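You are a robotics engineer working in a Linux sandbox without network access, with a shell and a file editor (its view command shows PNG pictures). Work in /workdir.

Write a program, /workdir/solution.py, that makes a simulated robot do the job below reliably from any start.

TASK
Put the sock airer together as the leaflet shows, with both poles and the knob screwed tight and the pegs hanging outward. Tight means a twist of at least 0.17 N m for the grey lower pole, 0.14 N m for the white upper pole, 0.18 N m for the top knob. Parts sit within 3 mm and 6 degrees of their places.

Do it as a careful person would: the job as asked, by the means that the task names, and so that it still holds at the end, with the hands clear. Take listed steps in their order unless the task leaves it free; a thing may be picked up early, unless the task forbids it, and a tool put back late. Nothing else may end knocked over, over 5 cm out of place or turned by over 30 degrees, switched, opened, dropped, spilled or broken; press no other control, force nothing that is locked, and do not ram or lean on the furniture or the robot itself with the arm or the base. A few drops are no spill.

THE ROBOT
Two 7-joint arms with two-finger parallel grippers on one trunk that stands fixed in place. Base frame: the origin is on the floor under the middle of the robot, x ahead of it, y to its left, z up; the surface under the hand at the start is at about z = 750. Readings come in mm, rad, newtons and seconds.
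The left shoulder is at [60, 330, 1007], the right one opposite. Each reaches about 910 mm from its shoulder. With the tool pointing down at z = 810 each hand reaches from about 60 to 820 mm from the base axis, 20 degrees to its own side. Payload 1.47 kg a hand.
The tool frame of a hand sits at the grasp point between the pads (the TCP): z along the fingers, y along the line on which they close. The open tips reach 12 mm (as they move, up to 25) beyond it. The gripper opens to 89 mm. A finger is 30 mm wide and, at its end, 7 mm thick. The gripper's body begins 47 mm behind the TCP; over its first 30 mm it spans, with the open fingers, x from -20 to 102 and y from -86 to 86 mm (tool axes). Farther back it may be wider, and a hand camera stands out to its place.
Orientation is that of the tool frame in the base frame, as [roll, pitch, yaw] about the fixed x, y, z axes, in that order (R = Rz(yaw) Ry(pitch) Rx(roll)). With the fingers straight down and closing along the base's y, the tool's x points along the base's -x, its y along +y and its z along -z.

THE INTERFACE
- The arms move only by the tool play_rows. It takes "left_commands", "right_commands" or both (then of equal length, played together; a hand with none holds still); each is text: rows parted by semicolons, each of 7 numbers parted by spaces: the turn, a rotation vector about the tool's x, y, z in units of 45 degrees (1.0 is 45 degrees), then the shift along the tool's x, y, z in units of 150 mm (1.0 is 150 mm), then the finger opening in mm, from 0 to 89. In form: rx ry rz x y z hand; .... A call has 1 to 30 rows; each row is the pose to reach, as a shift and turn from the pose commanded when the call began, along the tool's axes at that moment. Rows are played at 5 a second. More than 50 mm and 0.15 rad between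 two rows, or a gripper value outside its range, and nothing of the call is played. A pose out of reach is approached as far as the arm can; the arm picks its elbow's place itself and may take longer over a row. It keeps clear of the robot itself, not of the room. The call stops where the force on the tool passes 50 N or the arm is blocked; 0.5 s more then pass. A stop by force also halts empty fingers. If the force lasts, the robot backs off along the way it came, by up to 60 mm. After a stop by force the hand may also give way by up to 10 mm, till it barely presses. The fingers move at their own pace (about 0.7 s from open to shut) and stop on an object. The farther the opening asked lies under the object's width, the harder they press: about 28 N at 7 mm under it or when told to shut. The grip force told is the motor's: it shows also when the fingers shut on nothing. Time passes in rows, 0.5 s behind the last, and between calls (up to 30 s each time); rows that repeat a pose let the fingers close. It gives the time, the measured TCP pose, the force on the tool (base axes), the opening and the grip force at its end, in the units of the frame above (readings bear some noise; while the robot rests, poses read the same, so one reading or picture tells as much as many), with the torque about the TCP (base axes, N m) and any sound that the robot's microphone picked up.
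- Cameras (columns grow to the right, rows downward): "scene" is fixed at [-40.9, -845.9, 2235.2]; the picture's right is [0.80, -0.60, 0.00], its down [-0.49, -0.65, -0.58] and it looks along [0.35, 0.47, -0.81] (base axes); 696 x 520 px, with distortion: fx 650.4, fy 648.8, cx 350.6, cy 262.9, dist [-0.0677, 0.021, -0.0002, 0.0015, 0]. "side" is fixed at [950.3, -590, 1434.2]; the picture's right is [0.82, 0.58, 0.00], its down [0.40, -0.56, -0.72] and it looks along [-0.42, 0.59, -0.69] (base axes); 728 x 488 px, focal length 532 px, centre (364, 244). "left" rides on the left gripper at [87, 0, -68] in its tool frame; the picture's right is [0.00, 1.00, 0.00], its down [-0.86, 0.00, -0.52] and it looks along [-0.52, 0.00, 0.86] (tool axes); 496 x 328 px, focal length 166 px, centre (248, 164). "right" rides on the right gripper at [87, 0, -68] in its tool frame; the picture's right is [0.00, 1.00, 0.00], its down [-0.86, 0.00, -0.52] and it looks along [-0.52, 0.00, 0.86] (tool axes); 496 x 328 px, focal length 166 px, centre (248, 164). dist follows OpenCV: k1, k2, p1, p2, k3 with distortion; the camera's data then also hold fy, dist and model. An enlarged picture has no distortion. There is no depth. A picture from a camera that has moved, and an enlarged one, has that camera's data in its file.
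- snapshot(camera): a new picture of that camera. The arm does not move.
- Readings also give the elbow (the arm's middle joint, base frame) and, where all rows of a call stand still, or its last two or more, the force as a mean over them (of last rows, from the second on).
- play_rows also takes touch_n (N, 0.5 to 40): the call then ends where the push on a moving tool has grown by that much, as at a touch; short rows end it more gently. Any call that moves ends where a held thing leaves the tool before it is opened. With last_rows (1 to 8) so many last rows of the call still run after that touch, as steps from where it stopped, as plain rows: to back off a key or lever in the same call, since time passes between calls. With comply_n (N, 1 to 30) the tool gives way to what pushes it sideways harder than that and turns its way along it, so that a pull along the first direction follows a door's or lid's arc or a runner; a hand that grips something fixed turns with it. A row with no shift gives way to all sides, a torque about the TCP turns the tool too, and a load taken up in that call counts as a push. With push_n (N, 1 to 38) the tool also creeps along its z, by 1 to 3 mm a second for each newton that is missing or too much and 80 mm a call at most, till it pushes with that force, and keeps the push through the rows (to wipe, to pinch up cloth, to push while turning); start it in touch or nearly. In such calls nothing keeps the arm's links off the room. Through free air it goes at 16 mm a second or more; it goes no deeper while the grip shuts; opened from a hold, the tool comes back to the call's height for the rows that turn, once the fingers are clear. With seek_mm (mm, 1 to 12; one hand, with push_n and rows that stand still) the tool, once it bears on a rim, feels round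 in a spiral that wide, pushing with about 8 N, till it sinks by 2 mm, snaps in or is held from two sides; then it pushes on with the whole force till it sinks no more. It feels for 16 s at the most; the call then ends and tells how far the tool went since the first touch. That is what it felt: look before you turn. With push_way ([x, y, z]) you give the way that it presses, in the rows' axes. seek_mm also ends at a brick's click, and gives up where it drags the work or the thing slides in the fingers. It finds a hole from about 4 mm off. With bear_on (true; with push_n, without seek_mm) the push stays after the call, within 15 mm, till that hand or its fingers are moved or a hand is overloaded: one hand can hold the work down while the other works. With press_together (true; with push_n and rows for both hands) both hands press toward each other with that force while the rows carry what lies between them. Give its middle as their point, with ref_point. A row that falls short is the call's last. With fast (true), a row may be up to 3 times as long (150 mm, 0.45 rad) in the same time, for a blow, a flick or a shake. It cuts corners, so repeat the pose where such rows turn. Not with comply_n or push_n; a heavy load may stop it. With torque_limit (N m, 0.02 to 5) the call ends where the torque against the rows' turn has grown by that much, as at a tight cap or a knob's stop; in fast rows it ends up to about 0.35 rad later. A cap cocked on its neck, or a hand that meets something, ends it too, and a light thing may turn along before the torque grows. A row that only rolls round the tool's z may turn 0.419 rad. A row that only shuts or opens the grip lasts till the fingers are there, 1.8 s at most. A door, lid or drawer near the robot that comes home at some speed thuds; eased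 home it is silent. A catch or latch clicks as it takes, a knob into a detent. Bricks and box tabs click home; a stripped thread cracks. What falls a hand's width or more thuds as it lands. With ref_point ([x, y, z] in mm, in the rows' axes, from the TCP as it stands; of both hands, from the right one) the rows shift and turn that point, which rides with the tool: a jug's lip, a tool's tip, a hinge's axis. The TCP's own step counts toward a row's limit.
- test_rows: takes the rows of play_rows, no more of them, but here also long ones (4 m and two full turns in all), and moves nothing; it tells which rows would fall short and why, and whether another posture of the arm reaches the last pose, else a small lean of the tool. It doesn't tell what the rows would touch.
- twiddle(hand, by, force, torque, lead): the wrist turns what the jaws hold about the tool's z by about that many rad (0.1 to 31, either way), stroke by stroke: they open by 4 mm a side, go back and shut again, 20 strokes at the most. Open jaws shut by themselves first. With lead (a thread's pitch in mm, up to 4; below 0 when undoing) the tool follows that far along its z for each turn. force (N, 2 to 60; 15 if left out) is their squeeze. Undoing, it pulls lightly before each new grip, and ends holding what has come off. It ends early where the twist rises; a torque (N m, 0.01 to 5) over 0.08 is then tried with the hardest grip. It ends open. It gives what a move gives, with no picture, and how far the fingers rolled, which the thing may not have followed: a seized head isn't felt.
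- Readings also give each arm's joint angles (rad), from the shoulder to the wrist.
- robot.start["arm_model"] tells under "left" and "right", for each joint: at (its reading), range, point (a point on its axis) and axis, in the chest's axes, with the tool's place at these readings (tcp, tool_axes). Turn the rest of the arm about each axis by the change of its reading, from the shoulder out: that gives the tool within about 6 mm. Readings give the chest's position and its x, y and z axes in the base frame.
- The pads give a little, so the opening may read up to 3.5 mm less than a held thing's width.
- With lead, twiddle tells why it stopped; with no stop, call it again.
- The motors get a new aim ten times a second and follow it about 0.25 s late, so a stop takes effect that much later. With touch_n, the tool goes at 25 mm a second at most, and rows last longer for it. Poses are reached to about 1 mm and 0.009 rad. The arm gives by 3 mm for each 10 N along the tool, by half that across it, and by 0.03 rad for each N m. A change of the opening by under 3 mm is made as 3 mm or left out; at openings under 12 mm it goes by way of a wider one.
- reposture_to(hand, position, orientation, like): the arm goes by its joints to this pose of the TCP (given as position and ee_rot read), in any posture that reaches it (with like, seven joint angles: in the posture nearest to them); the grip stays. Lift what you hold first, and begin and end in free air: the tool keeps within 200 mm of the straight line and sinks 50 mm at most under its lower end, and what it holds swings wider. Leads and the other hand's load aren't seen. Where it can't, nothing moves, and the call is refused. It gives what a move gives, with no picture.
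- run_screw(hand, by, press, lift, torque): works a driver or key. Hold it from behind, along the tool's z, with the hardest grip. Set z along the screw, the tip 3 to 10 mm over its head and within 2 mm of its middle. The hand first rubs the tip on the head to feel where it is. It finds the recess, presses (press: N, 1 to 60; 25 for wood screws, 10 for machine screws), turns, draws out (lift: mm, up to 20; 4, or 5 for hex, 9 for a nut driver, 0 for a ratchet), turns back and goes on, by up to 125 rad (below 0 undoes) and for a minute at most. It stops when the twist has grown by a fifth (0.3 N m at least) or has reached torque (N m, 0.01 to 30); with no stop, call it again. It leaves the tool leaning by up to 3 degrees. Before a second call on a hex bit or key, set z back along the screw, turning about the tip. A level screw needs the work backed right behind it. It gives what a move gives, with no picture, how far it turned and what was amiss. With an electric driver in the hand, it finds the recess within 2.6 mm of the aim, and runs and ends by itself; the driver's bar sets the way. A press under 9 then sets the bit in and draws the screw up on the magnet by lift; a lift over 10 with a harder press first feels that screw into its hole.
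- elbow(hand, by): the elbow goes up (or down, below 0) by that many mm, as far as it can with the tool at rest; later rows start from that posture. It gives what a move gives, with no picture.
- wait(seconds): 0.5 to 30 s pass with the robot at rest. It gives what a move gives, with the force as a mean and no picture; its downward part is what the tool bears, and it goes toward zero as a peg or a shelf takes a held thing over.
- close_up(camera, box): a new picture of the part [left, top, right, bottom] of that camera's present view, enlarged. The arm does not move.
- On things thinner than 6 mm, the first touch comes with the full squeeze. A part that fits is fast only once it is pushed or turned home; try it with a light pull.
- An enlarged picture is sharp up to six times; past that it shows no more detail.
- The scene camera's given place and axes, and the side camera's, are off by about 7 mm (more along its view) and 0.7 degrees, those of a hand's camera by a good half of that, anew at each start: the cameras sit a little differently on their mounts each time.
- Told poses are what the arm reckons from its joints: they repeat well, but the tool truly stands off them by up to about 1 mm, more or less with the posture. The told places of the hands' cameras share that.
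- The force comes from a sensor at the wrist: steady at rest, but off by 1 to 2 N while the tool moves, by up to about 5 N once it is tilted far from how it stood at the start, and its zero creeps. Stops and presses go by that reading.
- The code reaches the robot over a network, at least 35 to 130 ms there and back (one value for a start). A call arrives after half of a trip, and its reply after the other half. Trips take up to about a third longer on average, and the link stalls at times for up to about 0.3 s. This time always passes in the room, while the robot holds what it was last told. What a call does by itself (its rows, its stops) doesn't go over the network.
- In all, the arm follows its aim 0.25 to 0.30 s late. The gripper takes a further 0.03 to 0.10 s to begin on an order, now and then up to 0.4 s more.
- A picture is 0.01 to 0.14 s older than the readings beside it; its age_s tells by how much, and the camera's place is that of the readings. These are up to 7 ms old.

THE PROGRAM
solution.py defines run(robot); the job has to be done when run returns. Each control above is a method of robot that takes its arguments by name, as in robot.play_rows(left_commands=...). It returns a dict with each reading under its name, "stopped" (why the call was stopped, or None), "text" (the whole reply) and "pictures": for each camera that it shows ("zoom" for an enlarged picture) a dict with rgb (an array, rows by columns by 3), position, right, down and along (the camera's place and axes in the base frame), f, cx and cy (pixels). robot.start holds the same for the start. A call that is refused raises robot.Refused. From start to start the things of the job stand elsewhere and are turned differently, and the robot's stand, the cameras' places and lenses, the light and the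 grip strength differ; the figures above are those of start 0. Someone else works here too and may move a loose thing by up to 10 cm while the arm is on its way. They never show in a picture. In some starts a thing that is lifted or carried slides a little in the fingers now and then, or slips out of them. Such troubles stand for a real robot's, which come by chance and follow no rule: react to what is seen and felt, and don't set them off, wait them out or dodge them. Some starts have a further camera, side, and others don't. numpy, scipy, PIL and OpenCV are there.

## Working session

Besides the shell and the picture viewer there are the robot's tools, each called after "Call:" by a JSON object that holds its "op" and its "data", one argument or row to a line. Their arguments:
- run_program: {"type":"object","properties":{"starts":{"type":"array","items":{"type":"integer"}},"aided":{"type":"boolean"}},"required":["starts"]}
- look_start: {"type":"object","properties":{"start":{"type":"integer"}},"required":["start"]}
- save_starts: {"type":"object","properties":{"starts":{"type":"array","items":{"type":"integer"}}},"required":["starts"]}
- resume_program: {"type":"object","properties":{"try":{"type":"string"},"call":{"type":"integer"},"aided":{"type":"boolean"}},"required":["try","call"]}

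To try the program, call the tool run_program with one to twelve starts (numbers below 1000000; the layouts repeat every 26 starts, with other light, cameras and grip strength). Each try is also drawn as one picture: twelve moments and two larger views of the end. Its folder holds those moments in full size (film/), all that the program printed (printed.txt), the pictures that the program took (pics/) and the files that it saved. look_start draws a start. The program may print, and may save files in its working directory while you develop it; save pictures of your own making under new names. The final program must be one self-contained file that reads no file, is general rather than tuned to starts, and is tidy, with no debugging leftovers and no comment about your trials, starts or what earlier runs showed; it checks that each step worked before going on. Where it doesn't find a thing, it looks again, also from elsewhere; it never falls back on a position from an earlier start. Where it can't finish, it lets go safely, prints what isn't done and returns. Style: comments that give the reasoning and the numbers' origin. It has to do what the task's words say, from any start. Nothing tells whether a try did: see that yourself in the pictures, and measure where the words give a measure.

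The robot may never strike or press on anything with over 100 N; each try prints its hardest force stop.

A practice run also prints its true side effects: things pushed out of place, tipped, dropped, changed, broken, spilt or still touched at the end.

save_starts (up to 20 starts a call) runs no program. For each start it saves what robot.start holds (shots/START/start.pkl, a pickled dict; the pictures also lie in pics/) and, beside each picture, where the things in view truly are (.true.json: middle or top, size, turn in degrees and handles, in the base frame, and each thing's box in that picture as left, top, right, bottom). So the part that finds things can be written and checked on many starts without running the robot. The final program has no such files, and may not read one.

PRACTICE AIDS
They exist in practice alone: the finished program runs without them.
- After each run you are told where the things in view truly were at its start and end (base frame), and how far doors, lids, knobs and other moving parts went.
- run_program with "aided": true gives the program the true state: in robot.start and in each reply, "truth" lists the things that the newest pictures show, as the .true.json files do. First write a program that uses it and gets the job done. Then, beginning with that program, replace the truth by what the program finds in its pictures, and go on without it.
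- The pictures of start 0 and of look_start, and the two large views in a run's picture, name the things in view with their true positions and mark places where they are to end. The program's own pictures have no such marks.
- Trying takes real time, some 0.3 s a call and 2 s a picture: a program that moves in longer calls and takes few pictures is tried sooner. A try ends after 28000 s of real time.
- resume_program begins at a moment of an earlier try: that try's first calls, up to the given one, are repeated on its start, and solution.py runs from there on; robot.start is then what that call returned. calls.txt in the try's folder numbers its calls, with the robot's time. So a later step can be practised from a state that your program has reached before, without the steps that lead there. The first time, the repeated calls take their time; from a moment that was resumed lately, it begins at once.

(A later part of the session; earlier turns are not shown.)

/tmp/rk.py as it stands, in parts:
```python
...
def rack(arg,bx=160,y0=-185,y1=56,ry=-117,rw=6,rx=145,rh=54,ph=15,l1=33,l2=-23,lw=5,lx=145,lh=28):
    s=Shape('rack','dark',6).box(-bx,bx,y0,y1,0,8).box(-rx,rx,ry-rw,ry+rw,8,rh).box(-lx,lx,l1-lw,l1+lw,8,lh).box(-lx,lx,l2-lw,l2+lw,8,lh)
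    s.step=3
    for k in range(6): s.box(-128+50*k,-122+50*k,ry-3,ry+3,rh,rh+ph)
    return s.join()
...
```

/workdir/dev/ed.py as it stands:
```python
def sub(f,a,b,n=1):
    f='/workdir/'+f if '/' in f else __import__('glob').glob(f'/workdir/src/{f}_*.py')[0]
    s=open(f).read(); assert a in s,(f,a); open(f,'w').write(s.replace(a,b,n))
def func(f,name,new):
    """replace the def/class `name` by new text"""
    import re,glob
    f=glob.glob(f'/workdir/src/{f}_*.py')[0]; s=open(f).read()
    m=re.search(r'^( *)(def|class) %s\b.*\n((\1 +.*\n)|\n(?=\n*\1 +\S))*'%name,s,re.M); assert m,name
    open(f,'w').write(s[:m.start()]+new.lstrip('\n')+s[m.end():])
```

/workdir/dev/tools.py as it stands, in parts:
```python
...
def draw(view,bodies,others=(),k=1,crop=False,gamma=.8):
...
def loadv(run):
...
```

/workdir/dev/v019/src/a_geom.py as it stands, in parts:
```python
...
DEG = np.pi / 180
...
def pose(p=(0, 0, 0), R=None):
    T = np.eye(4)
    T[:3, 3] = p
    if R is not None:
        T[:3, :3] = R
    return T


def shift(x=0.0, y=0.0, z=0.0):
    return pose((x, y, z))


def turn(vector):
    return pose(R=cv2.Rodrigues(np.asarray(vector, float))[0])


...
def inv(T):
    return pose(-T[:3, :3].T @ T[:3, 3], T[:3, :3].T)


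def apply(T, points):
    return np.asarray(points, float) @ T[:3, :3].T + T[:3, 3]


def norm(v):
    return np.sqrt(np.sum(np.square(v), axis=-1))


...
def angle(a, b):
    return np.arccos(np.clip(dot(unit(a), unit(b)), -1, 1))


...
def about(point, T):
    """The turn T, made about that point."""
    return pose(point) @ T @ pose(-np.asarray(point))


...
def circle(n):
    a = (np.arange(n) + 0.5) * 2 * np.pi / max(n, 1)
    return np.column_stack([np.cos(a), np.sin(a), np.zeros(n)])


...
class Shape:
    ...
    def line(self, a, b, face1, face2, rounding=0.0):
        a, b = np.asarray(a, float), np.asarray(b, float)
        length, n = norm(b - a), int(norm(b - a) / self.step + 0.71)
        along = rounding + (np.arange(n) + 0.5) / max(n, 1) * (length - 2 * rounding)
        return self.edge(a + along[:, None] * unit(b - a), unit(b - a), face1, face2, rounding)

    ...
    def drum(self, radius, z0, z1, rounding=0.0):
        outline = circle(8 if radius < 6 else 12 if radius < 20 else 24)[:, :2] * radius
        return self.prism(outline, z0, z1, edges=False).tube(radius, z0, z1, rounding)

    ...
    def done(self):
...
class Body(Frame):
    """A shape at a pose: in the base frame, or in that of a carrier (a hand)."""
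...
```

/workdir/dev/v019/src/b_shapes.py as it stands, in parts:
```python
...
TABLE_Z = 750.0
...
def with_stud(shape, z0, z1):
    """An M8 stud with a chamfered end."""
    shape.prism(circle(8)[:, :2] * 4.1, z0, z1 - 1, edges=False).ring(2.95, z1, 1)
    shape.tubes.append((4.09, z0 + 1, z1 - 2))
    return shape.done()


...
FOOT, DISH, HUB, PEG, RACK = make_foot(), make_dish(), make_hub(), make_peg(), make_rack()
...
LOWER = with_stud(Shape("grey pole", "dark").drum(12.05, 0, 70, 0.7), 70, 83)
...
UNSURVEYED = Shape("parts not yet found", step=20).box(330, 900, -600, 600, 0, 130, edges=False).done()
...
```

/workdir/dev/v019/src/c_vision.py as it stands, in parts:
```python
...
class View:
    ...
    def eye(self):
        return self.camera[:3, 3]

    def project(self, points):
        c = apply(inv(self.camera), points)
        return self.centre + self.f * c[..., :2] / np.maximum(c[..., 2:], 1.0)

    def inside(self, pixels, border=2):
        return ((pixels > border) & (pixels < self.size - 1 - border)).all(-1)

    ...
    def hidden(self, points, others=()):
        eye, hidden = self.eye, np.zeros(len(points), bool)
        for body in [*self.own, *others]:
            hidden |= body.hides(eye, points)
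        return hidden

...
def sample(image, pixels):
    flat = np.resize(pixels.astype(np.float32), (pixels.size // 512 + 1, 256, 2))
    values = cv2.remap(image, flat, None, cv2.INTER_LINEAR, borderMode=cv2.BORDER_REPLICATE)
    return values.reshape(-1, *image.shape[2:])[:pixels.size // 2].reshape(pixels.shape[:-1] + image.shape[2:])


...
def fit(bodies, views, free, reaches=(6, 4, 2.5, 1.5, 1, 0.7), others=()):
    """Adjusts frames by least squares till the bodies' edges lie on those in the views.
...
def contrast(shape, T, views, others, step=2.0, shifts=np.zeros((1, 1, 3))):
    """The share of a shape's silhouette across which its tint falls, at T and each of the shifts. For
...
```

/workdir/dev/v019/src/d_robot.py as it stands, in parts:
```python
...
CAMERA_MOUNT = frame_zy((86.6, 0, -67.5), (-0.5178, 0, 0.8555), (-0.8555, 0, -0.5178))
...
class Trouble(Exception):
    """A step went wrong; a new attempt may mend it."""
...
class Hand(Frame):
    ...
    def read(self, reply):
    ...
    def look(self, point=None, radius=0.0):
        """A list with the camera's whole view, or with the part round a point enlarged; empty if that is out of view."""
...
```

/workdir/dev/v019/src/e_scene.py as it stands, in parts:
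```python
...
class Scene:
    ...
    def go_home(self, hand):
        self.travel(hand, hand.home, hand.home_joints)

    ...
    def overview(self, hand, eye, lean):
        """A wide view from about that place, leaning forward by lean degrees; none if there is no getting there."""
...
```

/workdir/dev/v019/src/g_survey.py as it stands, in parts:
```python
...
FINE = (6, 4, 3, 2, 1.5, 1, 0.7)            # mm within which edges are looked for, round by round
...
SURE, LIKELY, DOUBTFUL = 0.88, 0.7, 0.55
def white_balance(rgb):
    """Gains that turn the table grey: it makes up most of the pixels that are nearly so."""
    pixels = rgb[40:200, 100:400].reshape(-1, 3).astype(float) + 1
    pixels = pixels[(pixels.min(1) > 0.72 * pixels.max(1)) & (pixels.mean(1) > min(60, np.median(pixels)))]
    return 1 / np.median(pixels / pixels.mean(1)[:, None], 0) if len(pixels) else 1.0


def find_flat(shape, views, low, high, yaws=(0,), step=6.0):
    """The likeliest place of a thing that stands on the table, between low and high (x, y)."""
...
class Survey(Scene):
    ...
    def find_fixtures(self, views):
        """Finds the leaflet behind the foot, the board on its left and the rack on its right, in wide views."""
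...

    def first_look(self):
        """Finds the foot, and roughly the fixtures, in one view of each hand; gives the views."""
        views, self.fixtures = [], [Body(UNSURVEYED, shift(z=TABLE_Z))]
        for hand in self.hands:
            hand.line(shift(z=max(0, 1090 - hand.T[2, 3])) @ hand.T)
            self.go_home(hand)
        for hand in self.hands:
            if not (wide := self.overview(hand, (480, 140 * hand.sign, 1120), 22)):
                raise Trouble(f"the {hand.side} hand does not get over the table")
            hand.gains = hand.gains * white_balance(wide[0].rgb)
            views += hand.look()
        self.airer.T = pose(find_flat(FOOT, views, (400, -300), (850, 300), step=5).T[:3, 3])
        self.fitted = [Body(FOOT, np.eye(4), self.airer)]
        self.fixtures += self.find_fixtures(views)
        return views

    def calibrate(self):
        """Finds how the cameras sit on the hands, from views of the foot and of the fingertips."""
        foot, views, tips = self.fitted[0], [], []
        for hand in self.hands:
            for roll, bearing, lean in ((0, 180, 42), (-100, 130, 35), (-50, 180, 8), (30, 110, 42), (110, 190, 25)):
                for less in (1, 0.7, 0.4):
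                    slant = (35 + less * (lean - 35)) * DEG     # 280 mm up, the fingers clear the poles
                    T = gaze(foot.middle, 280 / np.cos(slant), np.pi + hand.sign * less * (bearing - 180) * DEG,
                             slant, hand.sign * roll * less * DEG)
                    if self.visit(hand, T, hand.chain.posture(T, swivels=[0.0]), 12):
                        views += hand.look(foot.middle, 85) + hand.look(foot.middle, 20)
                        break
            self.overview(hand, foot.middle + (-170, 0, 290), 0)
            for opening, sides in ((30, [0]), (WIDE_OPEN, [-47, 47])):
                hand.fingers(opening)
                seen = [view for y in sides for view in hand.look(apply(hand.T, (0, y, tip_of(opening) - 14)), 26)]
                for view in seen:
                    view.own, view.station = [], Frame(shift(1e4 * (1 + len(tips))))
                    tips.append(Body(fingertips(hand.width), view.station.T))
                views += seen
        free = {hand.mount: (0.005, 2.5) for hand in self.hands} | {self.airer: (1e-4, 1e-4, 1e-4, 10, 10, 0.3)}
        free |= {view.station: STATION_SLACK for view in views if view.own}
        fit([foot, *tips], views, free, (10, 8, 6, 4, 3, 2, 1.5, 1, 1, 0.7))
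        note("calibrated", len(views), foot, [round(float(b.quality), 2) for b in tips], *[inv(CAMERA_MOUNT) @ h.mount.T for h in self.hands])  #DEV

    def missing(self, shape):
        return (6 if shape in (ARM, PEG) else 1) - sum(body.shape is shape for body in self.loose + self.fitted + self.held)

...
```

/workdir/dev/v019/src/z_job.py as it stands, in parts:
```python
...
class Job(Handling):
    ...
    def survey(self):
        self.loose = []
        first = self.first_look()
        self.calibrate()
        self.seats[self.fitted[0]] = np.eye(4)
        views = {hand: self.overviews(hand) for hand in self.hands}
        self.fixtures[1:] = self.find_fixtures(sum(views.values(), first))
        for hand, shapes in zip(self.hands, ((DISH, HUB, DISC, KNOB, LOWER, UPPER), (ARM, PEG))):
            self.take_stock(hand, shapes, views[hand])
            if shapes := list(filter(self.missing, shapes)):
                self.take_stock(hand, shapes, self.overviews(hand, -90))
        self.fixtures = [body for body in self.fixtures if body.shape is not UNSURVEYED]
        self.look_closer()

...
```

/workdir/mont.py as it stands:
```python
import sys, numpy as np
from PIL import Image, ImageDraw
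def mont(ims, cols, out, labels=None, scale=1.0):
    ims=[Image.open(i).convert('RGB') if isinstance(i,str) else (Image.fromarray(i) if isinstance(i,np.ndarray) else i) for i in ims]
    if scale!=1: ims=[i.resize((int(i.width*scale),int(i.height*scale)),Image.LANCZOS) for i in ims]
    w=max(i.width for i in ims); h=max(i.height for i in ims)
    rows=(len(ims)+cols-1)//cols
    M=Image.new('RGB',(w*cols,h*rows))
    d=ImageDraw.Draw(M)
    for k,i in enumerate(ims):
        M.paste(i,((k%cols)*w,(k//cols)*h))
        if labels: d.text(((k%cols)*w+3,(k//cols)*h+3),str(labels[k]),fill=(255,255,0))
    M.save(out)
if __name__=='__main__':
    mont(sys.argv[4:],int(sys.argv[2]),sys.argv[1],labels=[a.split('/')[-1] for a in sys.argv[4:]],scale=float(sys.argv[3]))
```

```bash
cd /workdir; grep -n gains dev/mock.py dev/debug.py src/[e-z]*.py | cut -c1-200; cat src/h_handle.py src/f_grasps.py
```

```text
dev/debug.py:23:                         mount=hand.mount.T, gains=hand.gains, w=hand.width, other=(hand.other.T, hand.other.width), state=state, call=_CLOCK[1]), f)
dev/debug.py:27:    pickle.dump(dict(fix=B(S.fixtures),loose=B(S.loose),fitted=B(S.fitted),seats=[S.seats[b] for b in S.fitted],airer=S.airer.T,hands=[(h.mount.T,h.gains,h.opening) for h in S.hands],c
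dev/debug.py:42:    for h,(m,g,o) in zip(S.hands,d['hands']): h.mount.T,h.gains,h.opening=m,g,o
src/g_survey.py:132:            hand.gains = hand.gains * white_balance(wide[0].rgb)
src/h_handle.py:121:        gains = [(gain(way), way) for way in filter(free, ways)]
src/h_handle.py:122:        return [way for gain, way in sorted(gains, key=lambda pair: -pair[0]) if gain > -2]
src/z_job.py:22:PASS_COST = 1.5         # what passing a part to the other hand counts, against an awkward grasp
# ----------------------------------------------------------------------------------------
# Handling: taking, passing and setting down.
# ----------------------------------------------------------------------------------------
HOVER = 45.0        # the last mm before a grasp are gone straight, by feel
TOUCH = 6.0         # N: well over the 1 to 2 N by which the force is off while the tool moves
EMPTY = 1.5         # mm: fingers that shut farther hold nothing, not even the dish's wall


def steps_of(way):
    """Points along a way, closer together than a finger is wide."""
    return np.linspace(way, 0, int(norm(way) / 16) + 1, endpoint=False)


def confirmed(body, expected):
    """Whether a fit can be believed. A poor one can, if it has ended where the part was expected."""
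    return body.quality > (0.4 if close(expected, body.T, 2, 0.04) else DOUBTFUL)


class Handling(Survey):
    def access(self, hand, T, width, ways, part=None, need=1.0, spares=(12, 7, 4), touching=False):
        """Whether the hand can shut on a part or open at T, coming and going along the ways.

        Gives the widest opening that is clear and the joints at the first way's far end, or None.
        """
        obstacles = [body for body in self.bodies if body is not part]
        shut = [Body(gripper(round(width)), pose(step) @ T) for way in ways for step in steps_of(way)]
        if not hand.chain.may_reach(T) or self.gap([Body(shut[0].shape, T), *shut], obstacles, 3, need) < need:
            return None
        for spare in spares:
            opening = min(WIDE_OPEN, round(width + 2 * spare))
            movers = [Body(gripper(opening), T @ shift(z=-back)) for back in (0, 10, 25, HOVER)]
            if self.gap(movers, obstacles + [part] * bool(part and not touching), 3, need) >= need:
                q = hand.chain.posture(*[pose(way) @ T for way in ways], T)
                if q is None or min(self.limb_gap(hand, joints, False) for joints in (q, hand.chain.solve(T, q))) < 2:
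                    return None
                return opening, q
        return None

    def reach(self, hand, T, opening, q):
        """Travels to T with that opening, by way of home if the fingers have no room for it where they are."""
        if self.gap([Body(gripper(opening), hand.T)], self.obstacles(hand)) < 5:
            self.go_home(hand)
        hand.fingers(opening)
        self.travel(hand, T, q)

    def untried(self, T):
        return not any(close(T, other, 8, 0.25) for other in self.misses)

    def picks(self, body, spare=10):
        """The ways worth trying to take a part where it lies: cost, hand, grasp and tool pose."""
        skews = (0, 0.2, -0.2, 0.4, -0.4) if body.shape in (ARM, PEG) else (0,)     # it rolls that far as the pads shut on it
        for grasp, spin in itertools.product(grasps_of(body.shape), spins_of(body.shape)):
            square = body.world @ spin @ grasp.T
            for skew, hand in itertools.product(skews, self.hands) if square[2, 2] < -0.55 else ():
                T = shift(z=11 * abs(skew)) @ square @ about(tip_of(grasp.width) * Z, turn(skew * X))
                outward = T[:3, 3] - hand.shoulder
                if hand.chain.may_reach(T, spare) and (not skew or grasp.width < 15) and self.untried(T):
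                    awkward = angle(T[:3, 2], -Z) + 0.1 * angle(T[:2, 0], outward[:2]) ** 2 + 8 * abs(skew)
                    yield grasp.cost + awkward + max(0, -hand.sign * T[1, 3]) / 100, hand, grasp, T

    def close_on(self, hand, T, grasp, body):
        """Goes the last way to T by feel and shuts the fingers; backs off if the part is not between them."""
        opening, began = hand.opening, T @ shift(z=5 - HOVER)
        stopped = hand.line(began, touch_n=TOUCH) or hand.line(T, 4, touch_n=TOUCH)
        if stopped and apart(hand.T, T)[0] < 3:     # the tips have met what the part lies on
            stopped = hand.line(hand.T @ shift(z=-1))
        if not stopped:
            hand.fingers(0)
        if stopped or not max(EMPTY, grasp.width - 5) < hand.width < grasp.width + 6:
            width = hand.width
            hand.fingers(opening)
            hand.line(began, 10)
            self.misses.append(T)
            raise Trouble(f"the fingers {'met something' if stopped else f'shut to {width} mm'} at the {body.shape.name}")
        body.ride_on(hand)
        hand.held, hand.grasp = body, grasp

    def pick(self, body, hand, grasp, T, opening, q):
        note("PICK", hand.side, body, "w", grasp.width, "cost", grasp.cost, grasp.final, T, opening)  #DEV
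        self.reach(hand, T @ shift(z=-HOVER), opening, q)
        # It may have been moved meanwhile. Its height is known, so one picture tells where it is.
        relative = inv(body.T) @ T
        quality = self.measure_flat(body, hand.look(body.middle, body.shape.radius + 5))
        moved = (body.T @ relative - T)[:3, 3]
        note("hover", quality, moved)  #DEV
        try:
            if quality < DOUBTFUL or norm(moved) > 5:
                self.misses.append(T)
                raise Trouble(f"the {body.shape.name} is not where it was")
            self.close_on(hand, body.T @ relative if body.shape in (ARM, PEG) else pose(moved) @ T, grasp, body)
        except Trouble:
            self.lose(body)
            raise
        self.loose.remove(body)
        # The pads centre and square what they shut on.
        planned = min((inv(spin @ grasp.T) for spin in spins_of(body.shape)), key=lambda T: apart(T, body.T)[1])
        starts = [planned, body.T]
        stopped = hand.line(shift(z=15) @ hand.aim, 3, touch_n=12) or hand.line(shift(z=HOVER - 15) @ hand.aim, 10)
        if stopped:
            raise Trouble(f"lifting the {body.shape.name} was stopped: {stopped}")
        self.check_held(hand, starts)

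    def ways_out(self, body):
        """The free ways for a part to slide that give the fingers more room, the best first."""
        others = [other for other in self.bodies if other is not body]
        picks = [pick for pick in sorted(self.picks(body, -120), key=lambda pick: pick[0])
                 if Body(gripper(round(pick[2].width), False), pick[3]).lowest > body.lowest][:160:4]

        def free(way):
            path = [Body(body.shape, pose(step + 4 * Z) @ body.world) for step in steps_of(way)]
            inward = self.edge_distance(body.middle + way) >= min(25, self.edge_distance(body.middle))
            return inward and self.gap(path, others, 1) >= 0

        def gain(way):
            hands = [Body(gripper(min(WIDE_OPEN, round(grasp.width + 14))), pose(way + 3 * Z) @ T)
                     for _, hand, grasp, T in picks if hand.chain.may_reach(pose(way + HOVER * Z) @ T, 10)]
            return 6 * np.sqrt(sum(self.gap([hand], others, 5, 3) > 3 for hand in hands)) - norm(way) / 20

        ways = [far * (self.rack.T @ turn(yaw * DEG * Z))[:3, 0]
                for far in (20, 35, 55, 80, 120, 170, 230) for yaw in range(0, 360, 30)]
        gains = [(gain(way), way) for way in filter(free, ways)]
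        return [way for gain, way in sorted(gains, key=lambda pair: -pair[0]) if gain > -2]

    def drags(self, body):
        """The ways worth trying to slide a part with the shut fingertips: hand, tool pose, way, and whether
        they push it from behind or, for want of room, draw it along under them. Pushed at an end, it at
        least swings out. The hand may lean toward its shoulder for reach, or another way for room."""
        middle = np.array((17, 0, -9) if body.shape is PEG else body.shape.middle)      # a peg, by its clip
        size, ways = body.shape.high - body.shape.low, self.ways_out(body)
        for behind, share in ((True, 0), (True, 0.4), (True, -0.4), (False, 0)):
            point = apply(body.world, middle + share * size * (size == size.max()))
            top = point + 99 * Z * max(0, 1 - body.entry(point + 99 * Z, point[None], 0)[0])
            for way, hand in itertools.product([way for way in ways if not share or norm(way) < 40][:20], self.hands_for(top)):
                inward, away, along = (cross(Z, unit(toward * (1, 1, 0)))
                                       for toward in (hand.shoulder - top, top - self.airer.T[:3, 3], way))
                leans = (0 * Z, 0.3 * inward, 0.6 * inward, 0.6 * away, 0.3 * along, 0.3 * (along + inward))
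                for lean, yaw in itertools.product(leans, (90, -90, 0, 45, -45)):
                    T = pose(top) @ turn(lean) @ turn(yaw * DEG * Z) @ DOWN @ shift(z=-tip_of(0))
                    if hand.chain.may_reach(T):
                        tips = Body(gripper(0, False), shift(z=top[2] - (4.5 if behind else 1) - Body(gripper(0), T).lowest) @ T)
                        while behind and tips.gap(body, 3) < 2:
                            tips.T = pose(-3 * unit(way)) @ tips.T
                        if self.untried(tips.T):
                            yield hand, tips.T, way + 4 * behind * unit(way), behind

    def drag_out(self, body):
        """Slides a part that the fingers cannot get round into the open, and tells whether there was a way to."""
        for hand, T, way, behind in self.drags(body):
            access = self.access(hand, T, 0, [-HOVER * T[:3, 2], way], body, spares=[0], touching=not behind)
            if access and self.route(hand, T @ shift(z=-HOVER), access[1], False):
                note("DRAG", hand.side, body, way, T, behind)  #DEV
                self.misses.append(T)
                self.reach(hand, T @ shift(z=-HOVER), *access)
                stopped = hand.line(T @ shift(z=0 if behind else -4), 4, touch_n=TOUCH)
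                unloaded = hand.force[2]
                while not (behind or stopped) and hand.force[2] < unloaded + 4:     # till the tips press with 4 N
                    stopped = hand.line(shift(z=-1) @ hand.aim) or hand.T[2, 3] < T[2, 3] - 4
                if not stopped:
                    hand.line(pose(way) @ hand.aim, 3, touch_n=10)
                hand.line(hand.T @ shift(z=-HOVER), 10)
                return True
        return False

    def check_held(self, hand, starts=()):
        """Measures how a part sits in the fingers. The hand's own camera sees the plane in which
        it may slide edge-on, so it can only confirm; if it does not, the other hand has to look."""
        body = hand.held
        before, starts = body.T, [*starts, body.T]
        views = hand.look(body.middle, body.shape.radius + 8)
        if self.measure(body, views, starts) < LIKELY:
            body.T, shown = before, shift(440, 40 * hand.sign, 1060 + body.shape.radius / 2) @ DOWN
            self.visit(hand, shown, hand.chain.posture(shown), 15)
            middle, views = apply(hand.T, tip_of(hand.width) * Z), hand.look(body.middle, body.shape.radius + 8)
            views += self.look_round(hand.other, middle, 1.6 * body.shape.radius, 2, 280, [body], views, leans=(50, 70))
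            starts += [starts[0] @ shake for shake in shakes_of(body.shape)]
            if body.shape.tint in ("orange", "teal", "blue"):
                starts += [inv(hand.T) @ T for _, T in carve(body.shape, views, middle, 0.7 * body.shape.radius, self.things)]
            pivots = [about(tip_of(hand.width) * Z, turn(a * DEG * Y)) @ before for a in (25, -25, 45, -45, 70, -70)]
            self.measure(body, views, starts + pivots)
        note("held", body.quality, len(views), inv(before) @ body.T)  #DEV
        if not confirmed(body, before):
            body.T = before
            self.set_down(hand)
            raise Trouble(f"how the {body.shape.name} sits in the fingers is not to be seen")

    def let_go(self, hand, opening, carrier=None):
        """Opens the fingers, by a little first so as not to flick the part, and backs off."""
        if hand.held and hand.held.carrier is hand:
            hand.held.ride_on(carrier)
        hand.held = None
        hand.fingers(min(opening, hand.width + 8))
        hand.aim = hand.T
        hand.fingers(opening)
        hand.line(hand.aim @ shift(z=-HOVER), 10)

    def meeting(self, giver, given, taken):
        """Where the part is best passed on, above the airer's top: its pose, and each arm's joints; or None."""
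        taker = giver.other
        if norm(given.pads - taken.pads) < 15 or any(
                Body(gripper(min(WIDE_OPEN, round(given.width + more))), given.T).gap(
                    Body(gripper(min(WIDE_OPEN, round(taken.width + 20 - more))), taken.T), 5) < 4 for more in (0, 20)):
            return None
        middle = (given.pads + taken.pads) / 2
        facing = swing(given.T[:3, 2] - taken.T[:3, 2], -giver.sign * Y) @ pose(-middle)
        x, y = self.airer.T[:2, 3]
        poses = [shift(x + 20, y / 2 + aside, 1050) @ turn(yaw * DEG * Z) @ turn(roll * DEG * Y) @ facing
                 for aside in (-90, 0) for yaw in (0, 25, -25) for roll in range(0, 360, 30)]
        ahead = unit(0.4 * X - Z)
        for P in sorted(poses, key=lambda P: -round(apply(P, middle + given.T[:3, 2] + taken.T[:3, 2]) @ ahead - apply(P, middle) @ ahead, 1))[:36]:
            A, B = P @ given.T, P @ taken.T
            qa = giver.chain.posture(A, A @ shift(z=-HOVER))
            qb = None if qa is None else taker.chain.posture(B @ shift(z=-HOVER), B, B @ shift(z=-3 * HOVER))
            if qb is not None and self.untried(B @ shift(z=-HOVER)):
                limbs = giver.chain.limbs(qa)[:, None] - taker.chain.limbs(taker.chain.solve(B, qb))
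                hands = [Body(gripper(WIDE_OPEN), T) for T in (A, B)]
                if min((norm(limbs) - LIMB_RADII - LIMB_RADII[:, None]).min(), self.gap(hands, self.bodies),
                       self.limb_gap(giver, qa, False), self.limb_gap(taker, qb, False)) > 20:
                    return P, qa, qb
        return None

    def hand_over(self, giver, taken, P, qa, qb):
        body, taker = giver.held, giver.other
        note("PASS", giver.side, body.shape.name, "to w", taken.width, taken.T, taken.final, P)  #DEV
        if self.hand_gap(giver, qa, 25) < 25:
            self.go_home(taker)
        A, B, before = P @ inv(body.T), P @ taken.T @ shift(z=-HOVER), body.T
        self.travel(giver, A, qa)
        self.reach(taker, B, min(WIDE_OPEN, round(taken.width + 20)), qb)
        if not (close(giver.T, A, 10, 0.1) or self.follow(giver, self.route(giver, A, qa, detours=80))):    # it has made way
            self.misses.append(B)
            raise Trouble("the hands are in each other's way")
        self.measure(body, self.glance(body.middle, body.shape.radius + 5))
        note("passing", body.quality, inv(before) @ body.T)  #DEV
        if not confirmed(body, before) or apart(before, body.T)[1] > 0.35:
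            raise Trouble(f"the {body.shape.name} has shifted in the fingers")
        self.close_on(taker, body.world @ taken.T, taken, body)
        self.let_go(giver, giver.width + 20)
        body.T = inv(taken.T)
        self.check_held(taker)

    def set_down(self, hand):
        """Lowers what the hand holds onto a free spot, upright if it can stand, and lets go."""
        body = hand.held
        tools = [turn(yaw * DEG * Z) @ DOWN for yaw in range(-90, 91, 45)]
        upright = [spin @ inv(body.T) for spin in spins_of(body.shape)[::2]] * (body.shape not in (ARM, PEG))
        spots = lattice(self.rack.T[:2, 3] - (130, 160), self.board.T[:2, 3] + (130, 260), 20).reshape(-1, 2)
        spots = spots[np.argsort(norm(spots - hand.home[:2, 3] - (130, 0)))]
        for group, spot in itertools.product((upright, tools), spots):
            around = circle(30) * (body.shape.radius + 5) + (*spot, TABLE_Z)
            under, over = (np.min([other.distance(around + z * Z) for other in self.bodies], 0) for z in (4, 14))
            if over.min() < 5 or under.min() < 0 <= under.max():
                continue
            for tool in group:
                placed = Body(body.shape, tool @ body.T)
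                T = shift(*spot - placed.middle[:2], TABLE_Z + BOARD_THICK * (under.min() < 0) + 4 - placed.lowest) @ tool
                free = self.gap([Body(body.shape, T @ body.T)], self.bodies) > 2
                if access := free and self.access(hand, T, hand.width, [HOVER * Z, -HOVER * T[:3, 2]]):
                    note("SET DOWN", hand.side, body.shape.name, T)  #DEV
                    self.travel(hand, shift(z=HOVER) @ T, access[1])
                    hand.line(shift(z=-30) @ T, 2, touch_n=4)
                    self.let_go(hand, access[0])
                    return self.lose(body)
        raise Trouble(f"there is no room to set the {body.shape.name} down")


# ----------------------------------------------------------------------------------------
# The ways to hold each part. A final grasp is one with which the part can be fitted; from
# any other, the part is passed to the other hand.
# ----------------------------------------------------------------------------------------
class Grasp:
    def __init__(self, T, width, cost=0.0, final=False):
        self.T, self.width, self.cost, self.final = T, width, cost, final
        self.pads = apply(T, (tip_of(width) - 6) * Z)

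    def spun(self, spin):
        return Grasp(spin @ self.T, self.width, self.cost, self.final)


@functools.cache
def spins_of(shape):
    """The turns about its axis that make no difference to holding or fitting a part."""
    return [turn(yaw * DEG * Z) for yaw in range(0, 1 if shape in (ARM, PEG) else 360, 20)]


def pinches(point, closing, width, tilts, depth, cost=0.0, final=False, aside=0.0):
    """Grasps from the part's top, tilted about the closing line, with the tips depth beyond point."""
    grasps = []
    for tilt, k in itertools.product(tilts, (1, -1)):
        top = X if closing[2] == 1 else unit(closing * closing[2] - Z)
        approach = apply(turn(closing * tilt * DEG), top)
        tcp = point + approach * (depth - tip_of(width)) + aside * cross(closing, approach)
        grasps.append(Grasp(frame_zy(tcp, approach, k * closing), width, cost, final))
    return grasps


def peg_grasps():
    """A peg lies any way up, so each pair of its faces is tried from all round. The less of
    the faces the pads cover, the more a grasp costs. Only the first three will do for fitting it."""
    faces = (((12, 0, -40), (21.9, 0, -15), Y, 9.9, 0.0),               # the jaws, as they close
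             ((-6.5, 0, 0), (6.5, 0, 16), Y, 13, 0.0),                  # the socket
             ((7.7, -6.5, 0), (7.7, 6.5, 16), X, 28.4, 0.0),            # the socket and the handles
             ((16.95, -4.5, -40), (16.95, 4.5, -14), X, 9.9, 0.01),     # the jaws, across: a finger is where the arm ends
             ((-6.5, -6.5, 7.95), (6.5, 6.5, 7.95), Z, 15.9, 0.1),      # the socket's two mouths
             ((12, 0, 10), (21.9, 0, 18), Y, 16.8, 0.7))                # the handles' ends, on which it can swing
    depths = [(6.5, 0), (3, 0), (-1, 0)] + [(d, k * a) for d, a in ((6.5, 7), (3, 7), (1, 8), (2.5, 12)) for k in (1, -1)]
    grasps = []
    for (low, high, closing, width, cost), (depth, aside) in itertools.product(faces, depths):
        face = lattice(low, high, 1.0).reshape(-1, 3)
        for grasp in pinches(np.add(low, high) / 2, closing, width, np.arange(16) * 22.5, depth, cost, aside=aside):
            x, _, z = apply(inv(grasp.T), face).T
            area = np.sum((np.abs(x) < 15) & (z < tip_of(width)))
            if area > 35 and Body(gripper(width, False), grasp.T).distance(PEG.wire).min() > -0.3:
                grasp.cost += 100 / area
                grasp.final = bool(grasp.T[2, 2] < -0.3 and area > 60 and not cost)
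                grasps.append(grasp)
    return grasps


def side_pinches(points, closing, width, holds):
    """Grasps all along a fallen rod or bar. Each of the holds is a lean along it, a depth and a shift
    aside: the more the hand leans, the more the pads hold with a corner, to stay off the ground."""
    return [grasp for point, (lean, depth, aside), k, side in itertools.product(points, holds, (1, -1), (1, -1))
            if (lean or k > 0) and (closing[2] or side > 0)
            for grasp in pinches(point, closing, width, [90 * side + k * lean], depth, 1.3 + lean / 100 + 2 / (2 + depth), aside=k * aside)]


@functools.cache
def grasps_of(shape):
    if shape is DISH:       # wider than the hand opens: by the wall, which leans out by 14 degrees
        rim = np.array([59.4, 0, 18]), apply(turn(14 * DEG * Y), X), 3
        return pinches(*rim, [0], 11, 0, True) + pinches(*rim, [20, -20], 6, 1, True)
    fallen = np.outer((16, 32, 48), Z), Y
    holds = [(lean, depth, aside) for lean, aside in ((0, 0), (20, 8), (40, 10)) for depth in (7.5, 4)]
    if shape is LOWER:
        return (pinches(70 * Z, Y, 24, [0], 28, 0, True) + pinches(52 * Z, Y, 24, [25, 35, 45], 12, 0, True)
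                + pinches(52 * Z, Y, 24, [55, 70, 90], 9, 0.5, True) + pinches(16 * Z, Y, 24, [90, 115], 8, 0.5)
                + side_pinches(*fallen, 24, holds))
    if shape is UPPER:      # from straight above, its rod ends 3 mm short of the palm
        return (pinches(64 * Z, Y, 22, [0], 11, 0, True) + pinches(46 * Z, Y, 22, [45], 10, 0, True)
                + pinches(46 * Z, Y, 22, [55, 70, 90], 8, 0.5, True) + pinches(16 * Z, Y, 22, [90, 115], 7, 0.5)
                + side_pinches(*fallen, 22, holds))
    if shape is HUB:
        return (pinches(28 * Z, Y, 80, [0], 18, 0, True) + pinches(20 * Z, Y, 80, [20, 40], 8, 0.5, True)
                + pinches(14 * Z, Y, 80, [135, 180], 0, 1) + pinches(np.array([-28, 0, 14]), Z, 28, [0], 6, 1.2))
    if shape is DISC:       # by the boss, or across the plate
        return (pinches(16 * Z, Y, 28, [0], 10, 0, True) + pinches(11 * Z, Y, 28, [10, 20, 35], 2.5, 0.5, True, 9)
                + pinches(2 * Z, Y, 68, [180], 6, 1))
    if shape is KNOB:
        return (pinches(20 * Z, Y, 30.4, [0], 15, 0, True) + pinches(12 * Z, Y, 30.4, [10, 20, 35], 4, 0.5, True, 8)
                + pinches(5 * Z, Y, 30.4, [90], 10, 1, False, 12) + pinches(0 * Z, Y, 30.4, [180], 8, 1)
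                + pinches(20 * Z, Y, 30.4, [0], 6, 1, True))
    if shape is ARM:        # across the bar, best between the rack's two rails
        tops = [(42, [0], 0), (42, [20, -20, 35, -35], 0.3)] + [(x, [0, 25, -25], 0.8 + x / 250) for x in (50, 64, 78)]
        return [*(grasp for x, tilts, cost in tops for grasp in pinches(np.array([x, 0, 5]), Y, 8, tilts, 8, cost, True)),
                *side_pinches(lattice((21, 0, 4.9), (77, 0, 4.9), 7).reshape(-1, 3), Z, 9.8, ((0, 2, 0), (20, 1, 12), (40, 0.5, 13)))]
    return peg_grasps()
```

```bash
cd /workdir; cat > /tmp/e1.py <<'E'
exec(open('/workdir/dev/ed.py').read())
func('g','first_look','''
    def first_look(self):
        """Finds the foot, and roughly the fixtures, in one view of each hand; gives the views.
        If it has to look again, it does so from elsewhere."""
        aside = self.random.uniform((-50, -60, -20), (50, 60, 60)) * bool(self.fixtures)
        views, self.fixtures = [], [Body(UNSURVEYED, shift(z=TABLE_Z))]
        for hand in self.hands:
            hand.line(shift(z=max(0, 1090 - hand.T[2, 3])) @ hand.T)
            self.go_home(hand)
        for hand in self.hands:
            if not (wide := self.overview(hand, aside + (480, 140 * hand.sign, 1120), 22)):
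                raise Trouble(f"the {hand.side} hand does not get over the table")
            hand.gains, hand.mount.T = white_balance(wide[0].rgb), CAMERA_MOUNT
            views += hand.look()
        # Till they are calibrated, the cameras may disagree by 20 mm, so each finds the foot by itself.
        feet = [find_flat(FOOT, [view], (400, -300), (850, 300), step=5).T[:3, 3] for view in views]
        if math.dist(*feet) > 40:
            raise Trouble("the foot is not to be seen")
        self.airer.T = pose(np.mean(feet, 0))
        self.fitted = [Body(FOOT, np.eye(4), self.airer)]
        self.fixtures += self.find_fixtures(views)
        return views
''')
sub('g','''*[inv(CAMERA_MOUNT) @ h.mount.T for h in self.hands])  #DEV
''','''*[inv(CAMERA_MOUNT) @ h.mount.T for h in self.hands])  #DEV
        if foot.quality < LIKELY:
            raise Trouble("the views of the foot do not agree")
''')
sub('z','''        self.fixtures[1:] = self.find_fixtures(sum(views.values(), first))
''','''        self.fixtures[1:] = self.find_fixtures(sum(views.values(), first))
        if min(self.board.quality, self.rack.quality) < DOUBTFUL:
            raise Trouble("the board or the rack is not to be seen")
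''')
E
python /tmp/e1.py
cat > /tmp/t2.py <<'E'
exec(open('/workdir/dev/tools.py').read())
V=loadv('019_start170'); vs=[V[i]() for i in (48,49,50)]
b=[b for b in V[52]().state if b.shape is LOWER][0]
others=[o for o in V[52]().state if o.shape is not LOWER and o.shape.tint]
STUD=with_stud(Shape("stud","dark"),70,83)
ims=[]
for T in (b.T,b.T@about(35*Z,turn(np.pi*X))):
    c=Body(LOWER,T); q=fit([c],vs,{c:(.15,5)},FINE,others)
    spots=apply(c.T,np.vstack([2*circle(8),9*circle(8)]))
    s=Body(STUD,c.T); 
    print(c.T[:3,3],q,'stud',fit([s],vs,{},(),others+[Body(Shape("d","dark").drum(12,0,69.5).done(),c.T)]),contrast(STUD,c.T,vs,others),contrast(LOWER,c.T,vs,others),[(round(angle(v.eye-c.T[:3,3],-c.T[:3,2])/DEG),np.divide(*sample(v.smooth+1,v.project(spots)).reshape(2,-1).mean(1)).round(2)) for v in vs])
    ims.append(np.hstack([draw(v,[c],others) for v in vs]))
cv2.imwrite('/workdir/pics/a.png',np.vstack(ims)[...,::-1])
E
python /tmp/t2.py
```

```text
[814.24 163.48 761.32] 0.8322228926559101 stud 0.40140844295502764 [0.16] [0.65] [(90, np.float32(0.92)), (104, np.float32(1.06)), (136, np.float32(1.02))]
[746.49 145.9  761.3 ] 0.8261413357121231 stud 0.4651162668298657 [0.17] [0.61] [(107, np.float32(1.1)), (93, np.float32(1.06)), (57, np.float32(0.64))]
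```

View /workdir/pics/a.png

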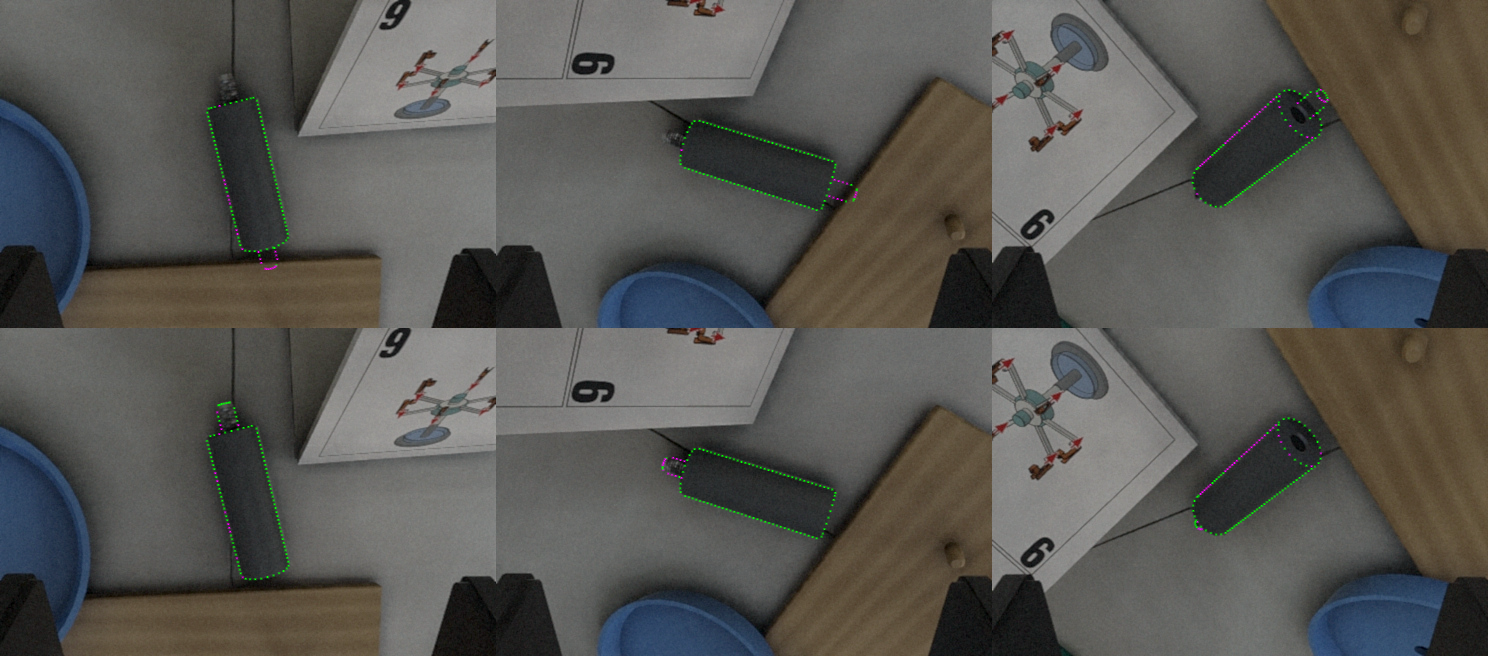

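```bash
cd /workdir; diff -r src dev/v019 | head -60
```

```text
Only in src: a_geom.py
Only in src: b_shapes.py
Only in src: c_vision.py
Only in src: d_robot.py
Only in src: e_scene.py
Only in src: f_grasps.py
Only in src: g_survey.py
Only in src: h_handle.py
Only in dev/v019: solution.py
Only in dev/v019: src
Only in src: z_job.py
```

```bash
cd /workdir; diff -r src dev/v019/src | cut -c1-170 | head -60; cat src/a_geom.py | sed -n 1,330p | grep -nE "^(def|class)|^    def " | cut -c1-150
```

```text
diff -r src/g_survey.py dev/v019/src/g_survey.py
124,126c124
<         """Finds the foot, and roughly the fixtures, in one view of each hand; gives the views.
<         If it has to look again, it does so from elsewhere."""
<         aside = self.random.uniform((-50, -60, -20), (50, 60, 60)) * bool(self.fixtures)
---
>         """Finds the foot, and roughly the fixtures, in one view of each hand; gives the views."""
132c130
<             if not (wide := self.overview(hand, aside + (480, 140 * hand.sign, 1120), 22)):
---
>             if not (wide := self.overview(hand, (480, 140 * hand.sign, 1120), 22)):
134c132
<             hand.gains, hand.mount.T = white_balance(wide[0].rgb), CAMERA_MOUNT
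---
>             hand.gains = hand.gains * white_balance(wide[0].rgb)
136,140c134
<         # Till they are calibrated, the cameras may disagree by 20 mm, so each finds the foot by itself.
<         feet = [find_flat(FOOT, [view], (400, -300), (850, 300), step=5).T[:3, 3] for view in views]
<         if math.dist(*feet) > 40:
<             raise Trouble("the foot is not to be seen")
<         self.airer.T = pose(np.mean(feet, 0))
---
>         self.airer.T = pose(find_flat(FOOT, views, (400, -300), (850, 300), step=5).T[:3, 3])
169,170d162
<         if foot.quality < LIKELY:
<             raise Trouble("the views of the foot do not agree")
diff -r src/z_job.py dev/v019/src/z_job.py
42,43d41
<         if min(self.board.quality, self.rack.quality) < DOUBTFUL:
<             raise Trouble("the board or the rack is not to be seen")
32:def pose(p=(0, 0, 0), R=None):
40:def shift(x=0.0, y=0.0, z=0.0):
44:def turn(vector):
48:def turn_of(T):
52:def inv(T):
56:def apply(T, points):
60:def norm(v):
64:def unit(v):
68:def dot(a, b):
72:def cross(a, b):
77:def angle(a, b):
81:def wrap(a, period=2 * np.pi):
85:def heading(T):
89:def frame_zy(p, z, y):
96:def swing(a, b):
101:def about(point, T):
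106:def between(A, B, share):
112:def apart(A, B):
117:def close(A, B, far, turned):
121:def ramp(v, low, high):
125:def circle(n):
133:class Shape:
134:    def __init__(self, name, tint=None, step=2.0):
140:    def edge(self, points, tangent, face1, face2, rounding=0.0):
146:    def line(self, a, b, face1, face2, rounding=0.0):
152:    def ring(self, radius, z, up, out=1, rounding=0.0):
157:    def prism(self, outline, low, high, T=np.eye(4), rounding=0.0, edges=True):
171:    def box(self, x0, x1, y0, y1, z0, z1, **more):
175:    def tube(self, radius, z0, z1, rounding=0.0):
179:    def drum(self, radius, z0, z1, rounding=0.0):
183:    def join(self):
192:    def done(self):
204:    def wire(self):
213:    def distance(self, points):
220:    def entry(self, eye, points, until=1.0, grow=0.0):
230:    def crosses(self, eye, points, until=1.0, grow=0.0):
233:    def outline(self, eye):
263:class Frame:
266:    def __init__(self, T):
270:class Body(Frame):
273:    def __init__(self, shape, T, carrier=None):
279:    def world(self):
283:    def middle(self):
287:    def corners(self):
291:    def lowest(self):
294:    def ride_on(self, carrier):
297:    def distance(self, points, far=40.0):
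304:    def gap(self, other, far=40.0):
309:    def entry(self, eye, points, grow=1.0):
318:    def hides(self, eye, points, grow=1.0):
```

```bash
cd /workdir; cat > /tmp/t3.py <<'E'
exec(open('/workdir/dev/tools.py').read())
def ratio(T,v):
    out=[]
    for z in (-1.5,0,1.5):
        spots=apply(T,np.vstack([2*circle(8),8.5*circle(8)])+z*Z)
        a,b=sample(v.smooth+1,v.project(spots)).mean(-1).reshape(2,-1)
        out.append(a.mean()/np.median(b))
    return min(out)
V=loadv('019_start170'); v=V[50]()
b=[b for b in V[52]().state if b.shape is LOWER][0]
print('hole',ratio(b.T@about(35*Z,turn(np.pi*X)),v))
for r in sorted(os.path.basename(r) for r in glob.glob('/workdir/runs/01[79]_*')):
    if r.endswith(('170','157')): continue
    V=loadv(r); R=[]
    try: b=[b for b in V[62]().state if b.shape is LOWER][0]
    except Exception: continue
    for i in range(30,90):
        v=V[i]()
        c=([c for c in v.state if c.shape is LOWER] or [b])[0]
        T=c.T@about(35*Z,turn(np.pi*X))
        if v.inside(v.project(T[:3,3]),10) and v.f/norm(v.eye-T[:3,3])>1.2 and angle(v.eye-T[:3,3],-T[:3,2])<70*DEG and not v.hidden(T[None,:3,3]).any():
            R.append('%.2f@%d'%(ratio(T,v),angle(v.eye-T[:3,3],-T[:3,2])/DEG))
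    print(r,*R)
E
python /tmp/t3.py
```

```text
hole 0.28891307
017_start137 3.09@31 1.30@36 1.38@51 1.79@35 0.82@68 3.63@37 0.48@68 1.73@25 1.48@67 1.44@65 1.04@22 0.86@65 1.02@22 1.01@65 1.00@19 0.97@21 1.02@48
017_start138 2.97@11 6.22@26 7.50@26 3.25@11 0.85@68 3.03@40 0.89@69 1.74@27 1.31@68 1.36@66 1.05@24 0.58@66 0.96@24 1.01@66 1.00@20 1.03@22 1.02@46 1.08@6 1.03@49
017_start139 3.54@33 2.55@0 4.99@14 8.02@13 2.53@1 3.95@39 1.42@46 1.23@27 0.89@66 2.69@55 1.03@24 1.30@55 1.00@24 1.00@55 0.98@21 0.65@22
017_start25 2.72@36 3.06@51 1.55@35 0.99@68 1.44@37 2.57@68 1.56@26 1.19@66 2.68@54 1.04@23 1.18@54 1.02@23 1.07@54Traceback (most recent call last):
  File "/tmp/t3.py", line 18, in <module>
    v=V[i]()
      ~^^^
IndexError: list index out of range
```

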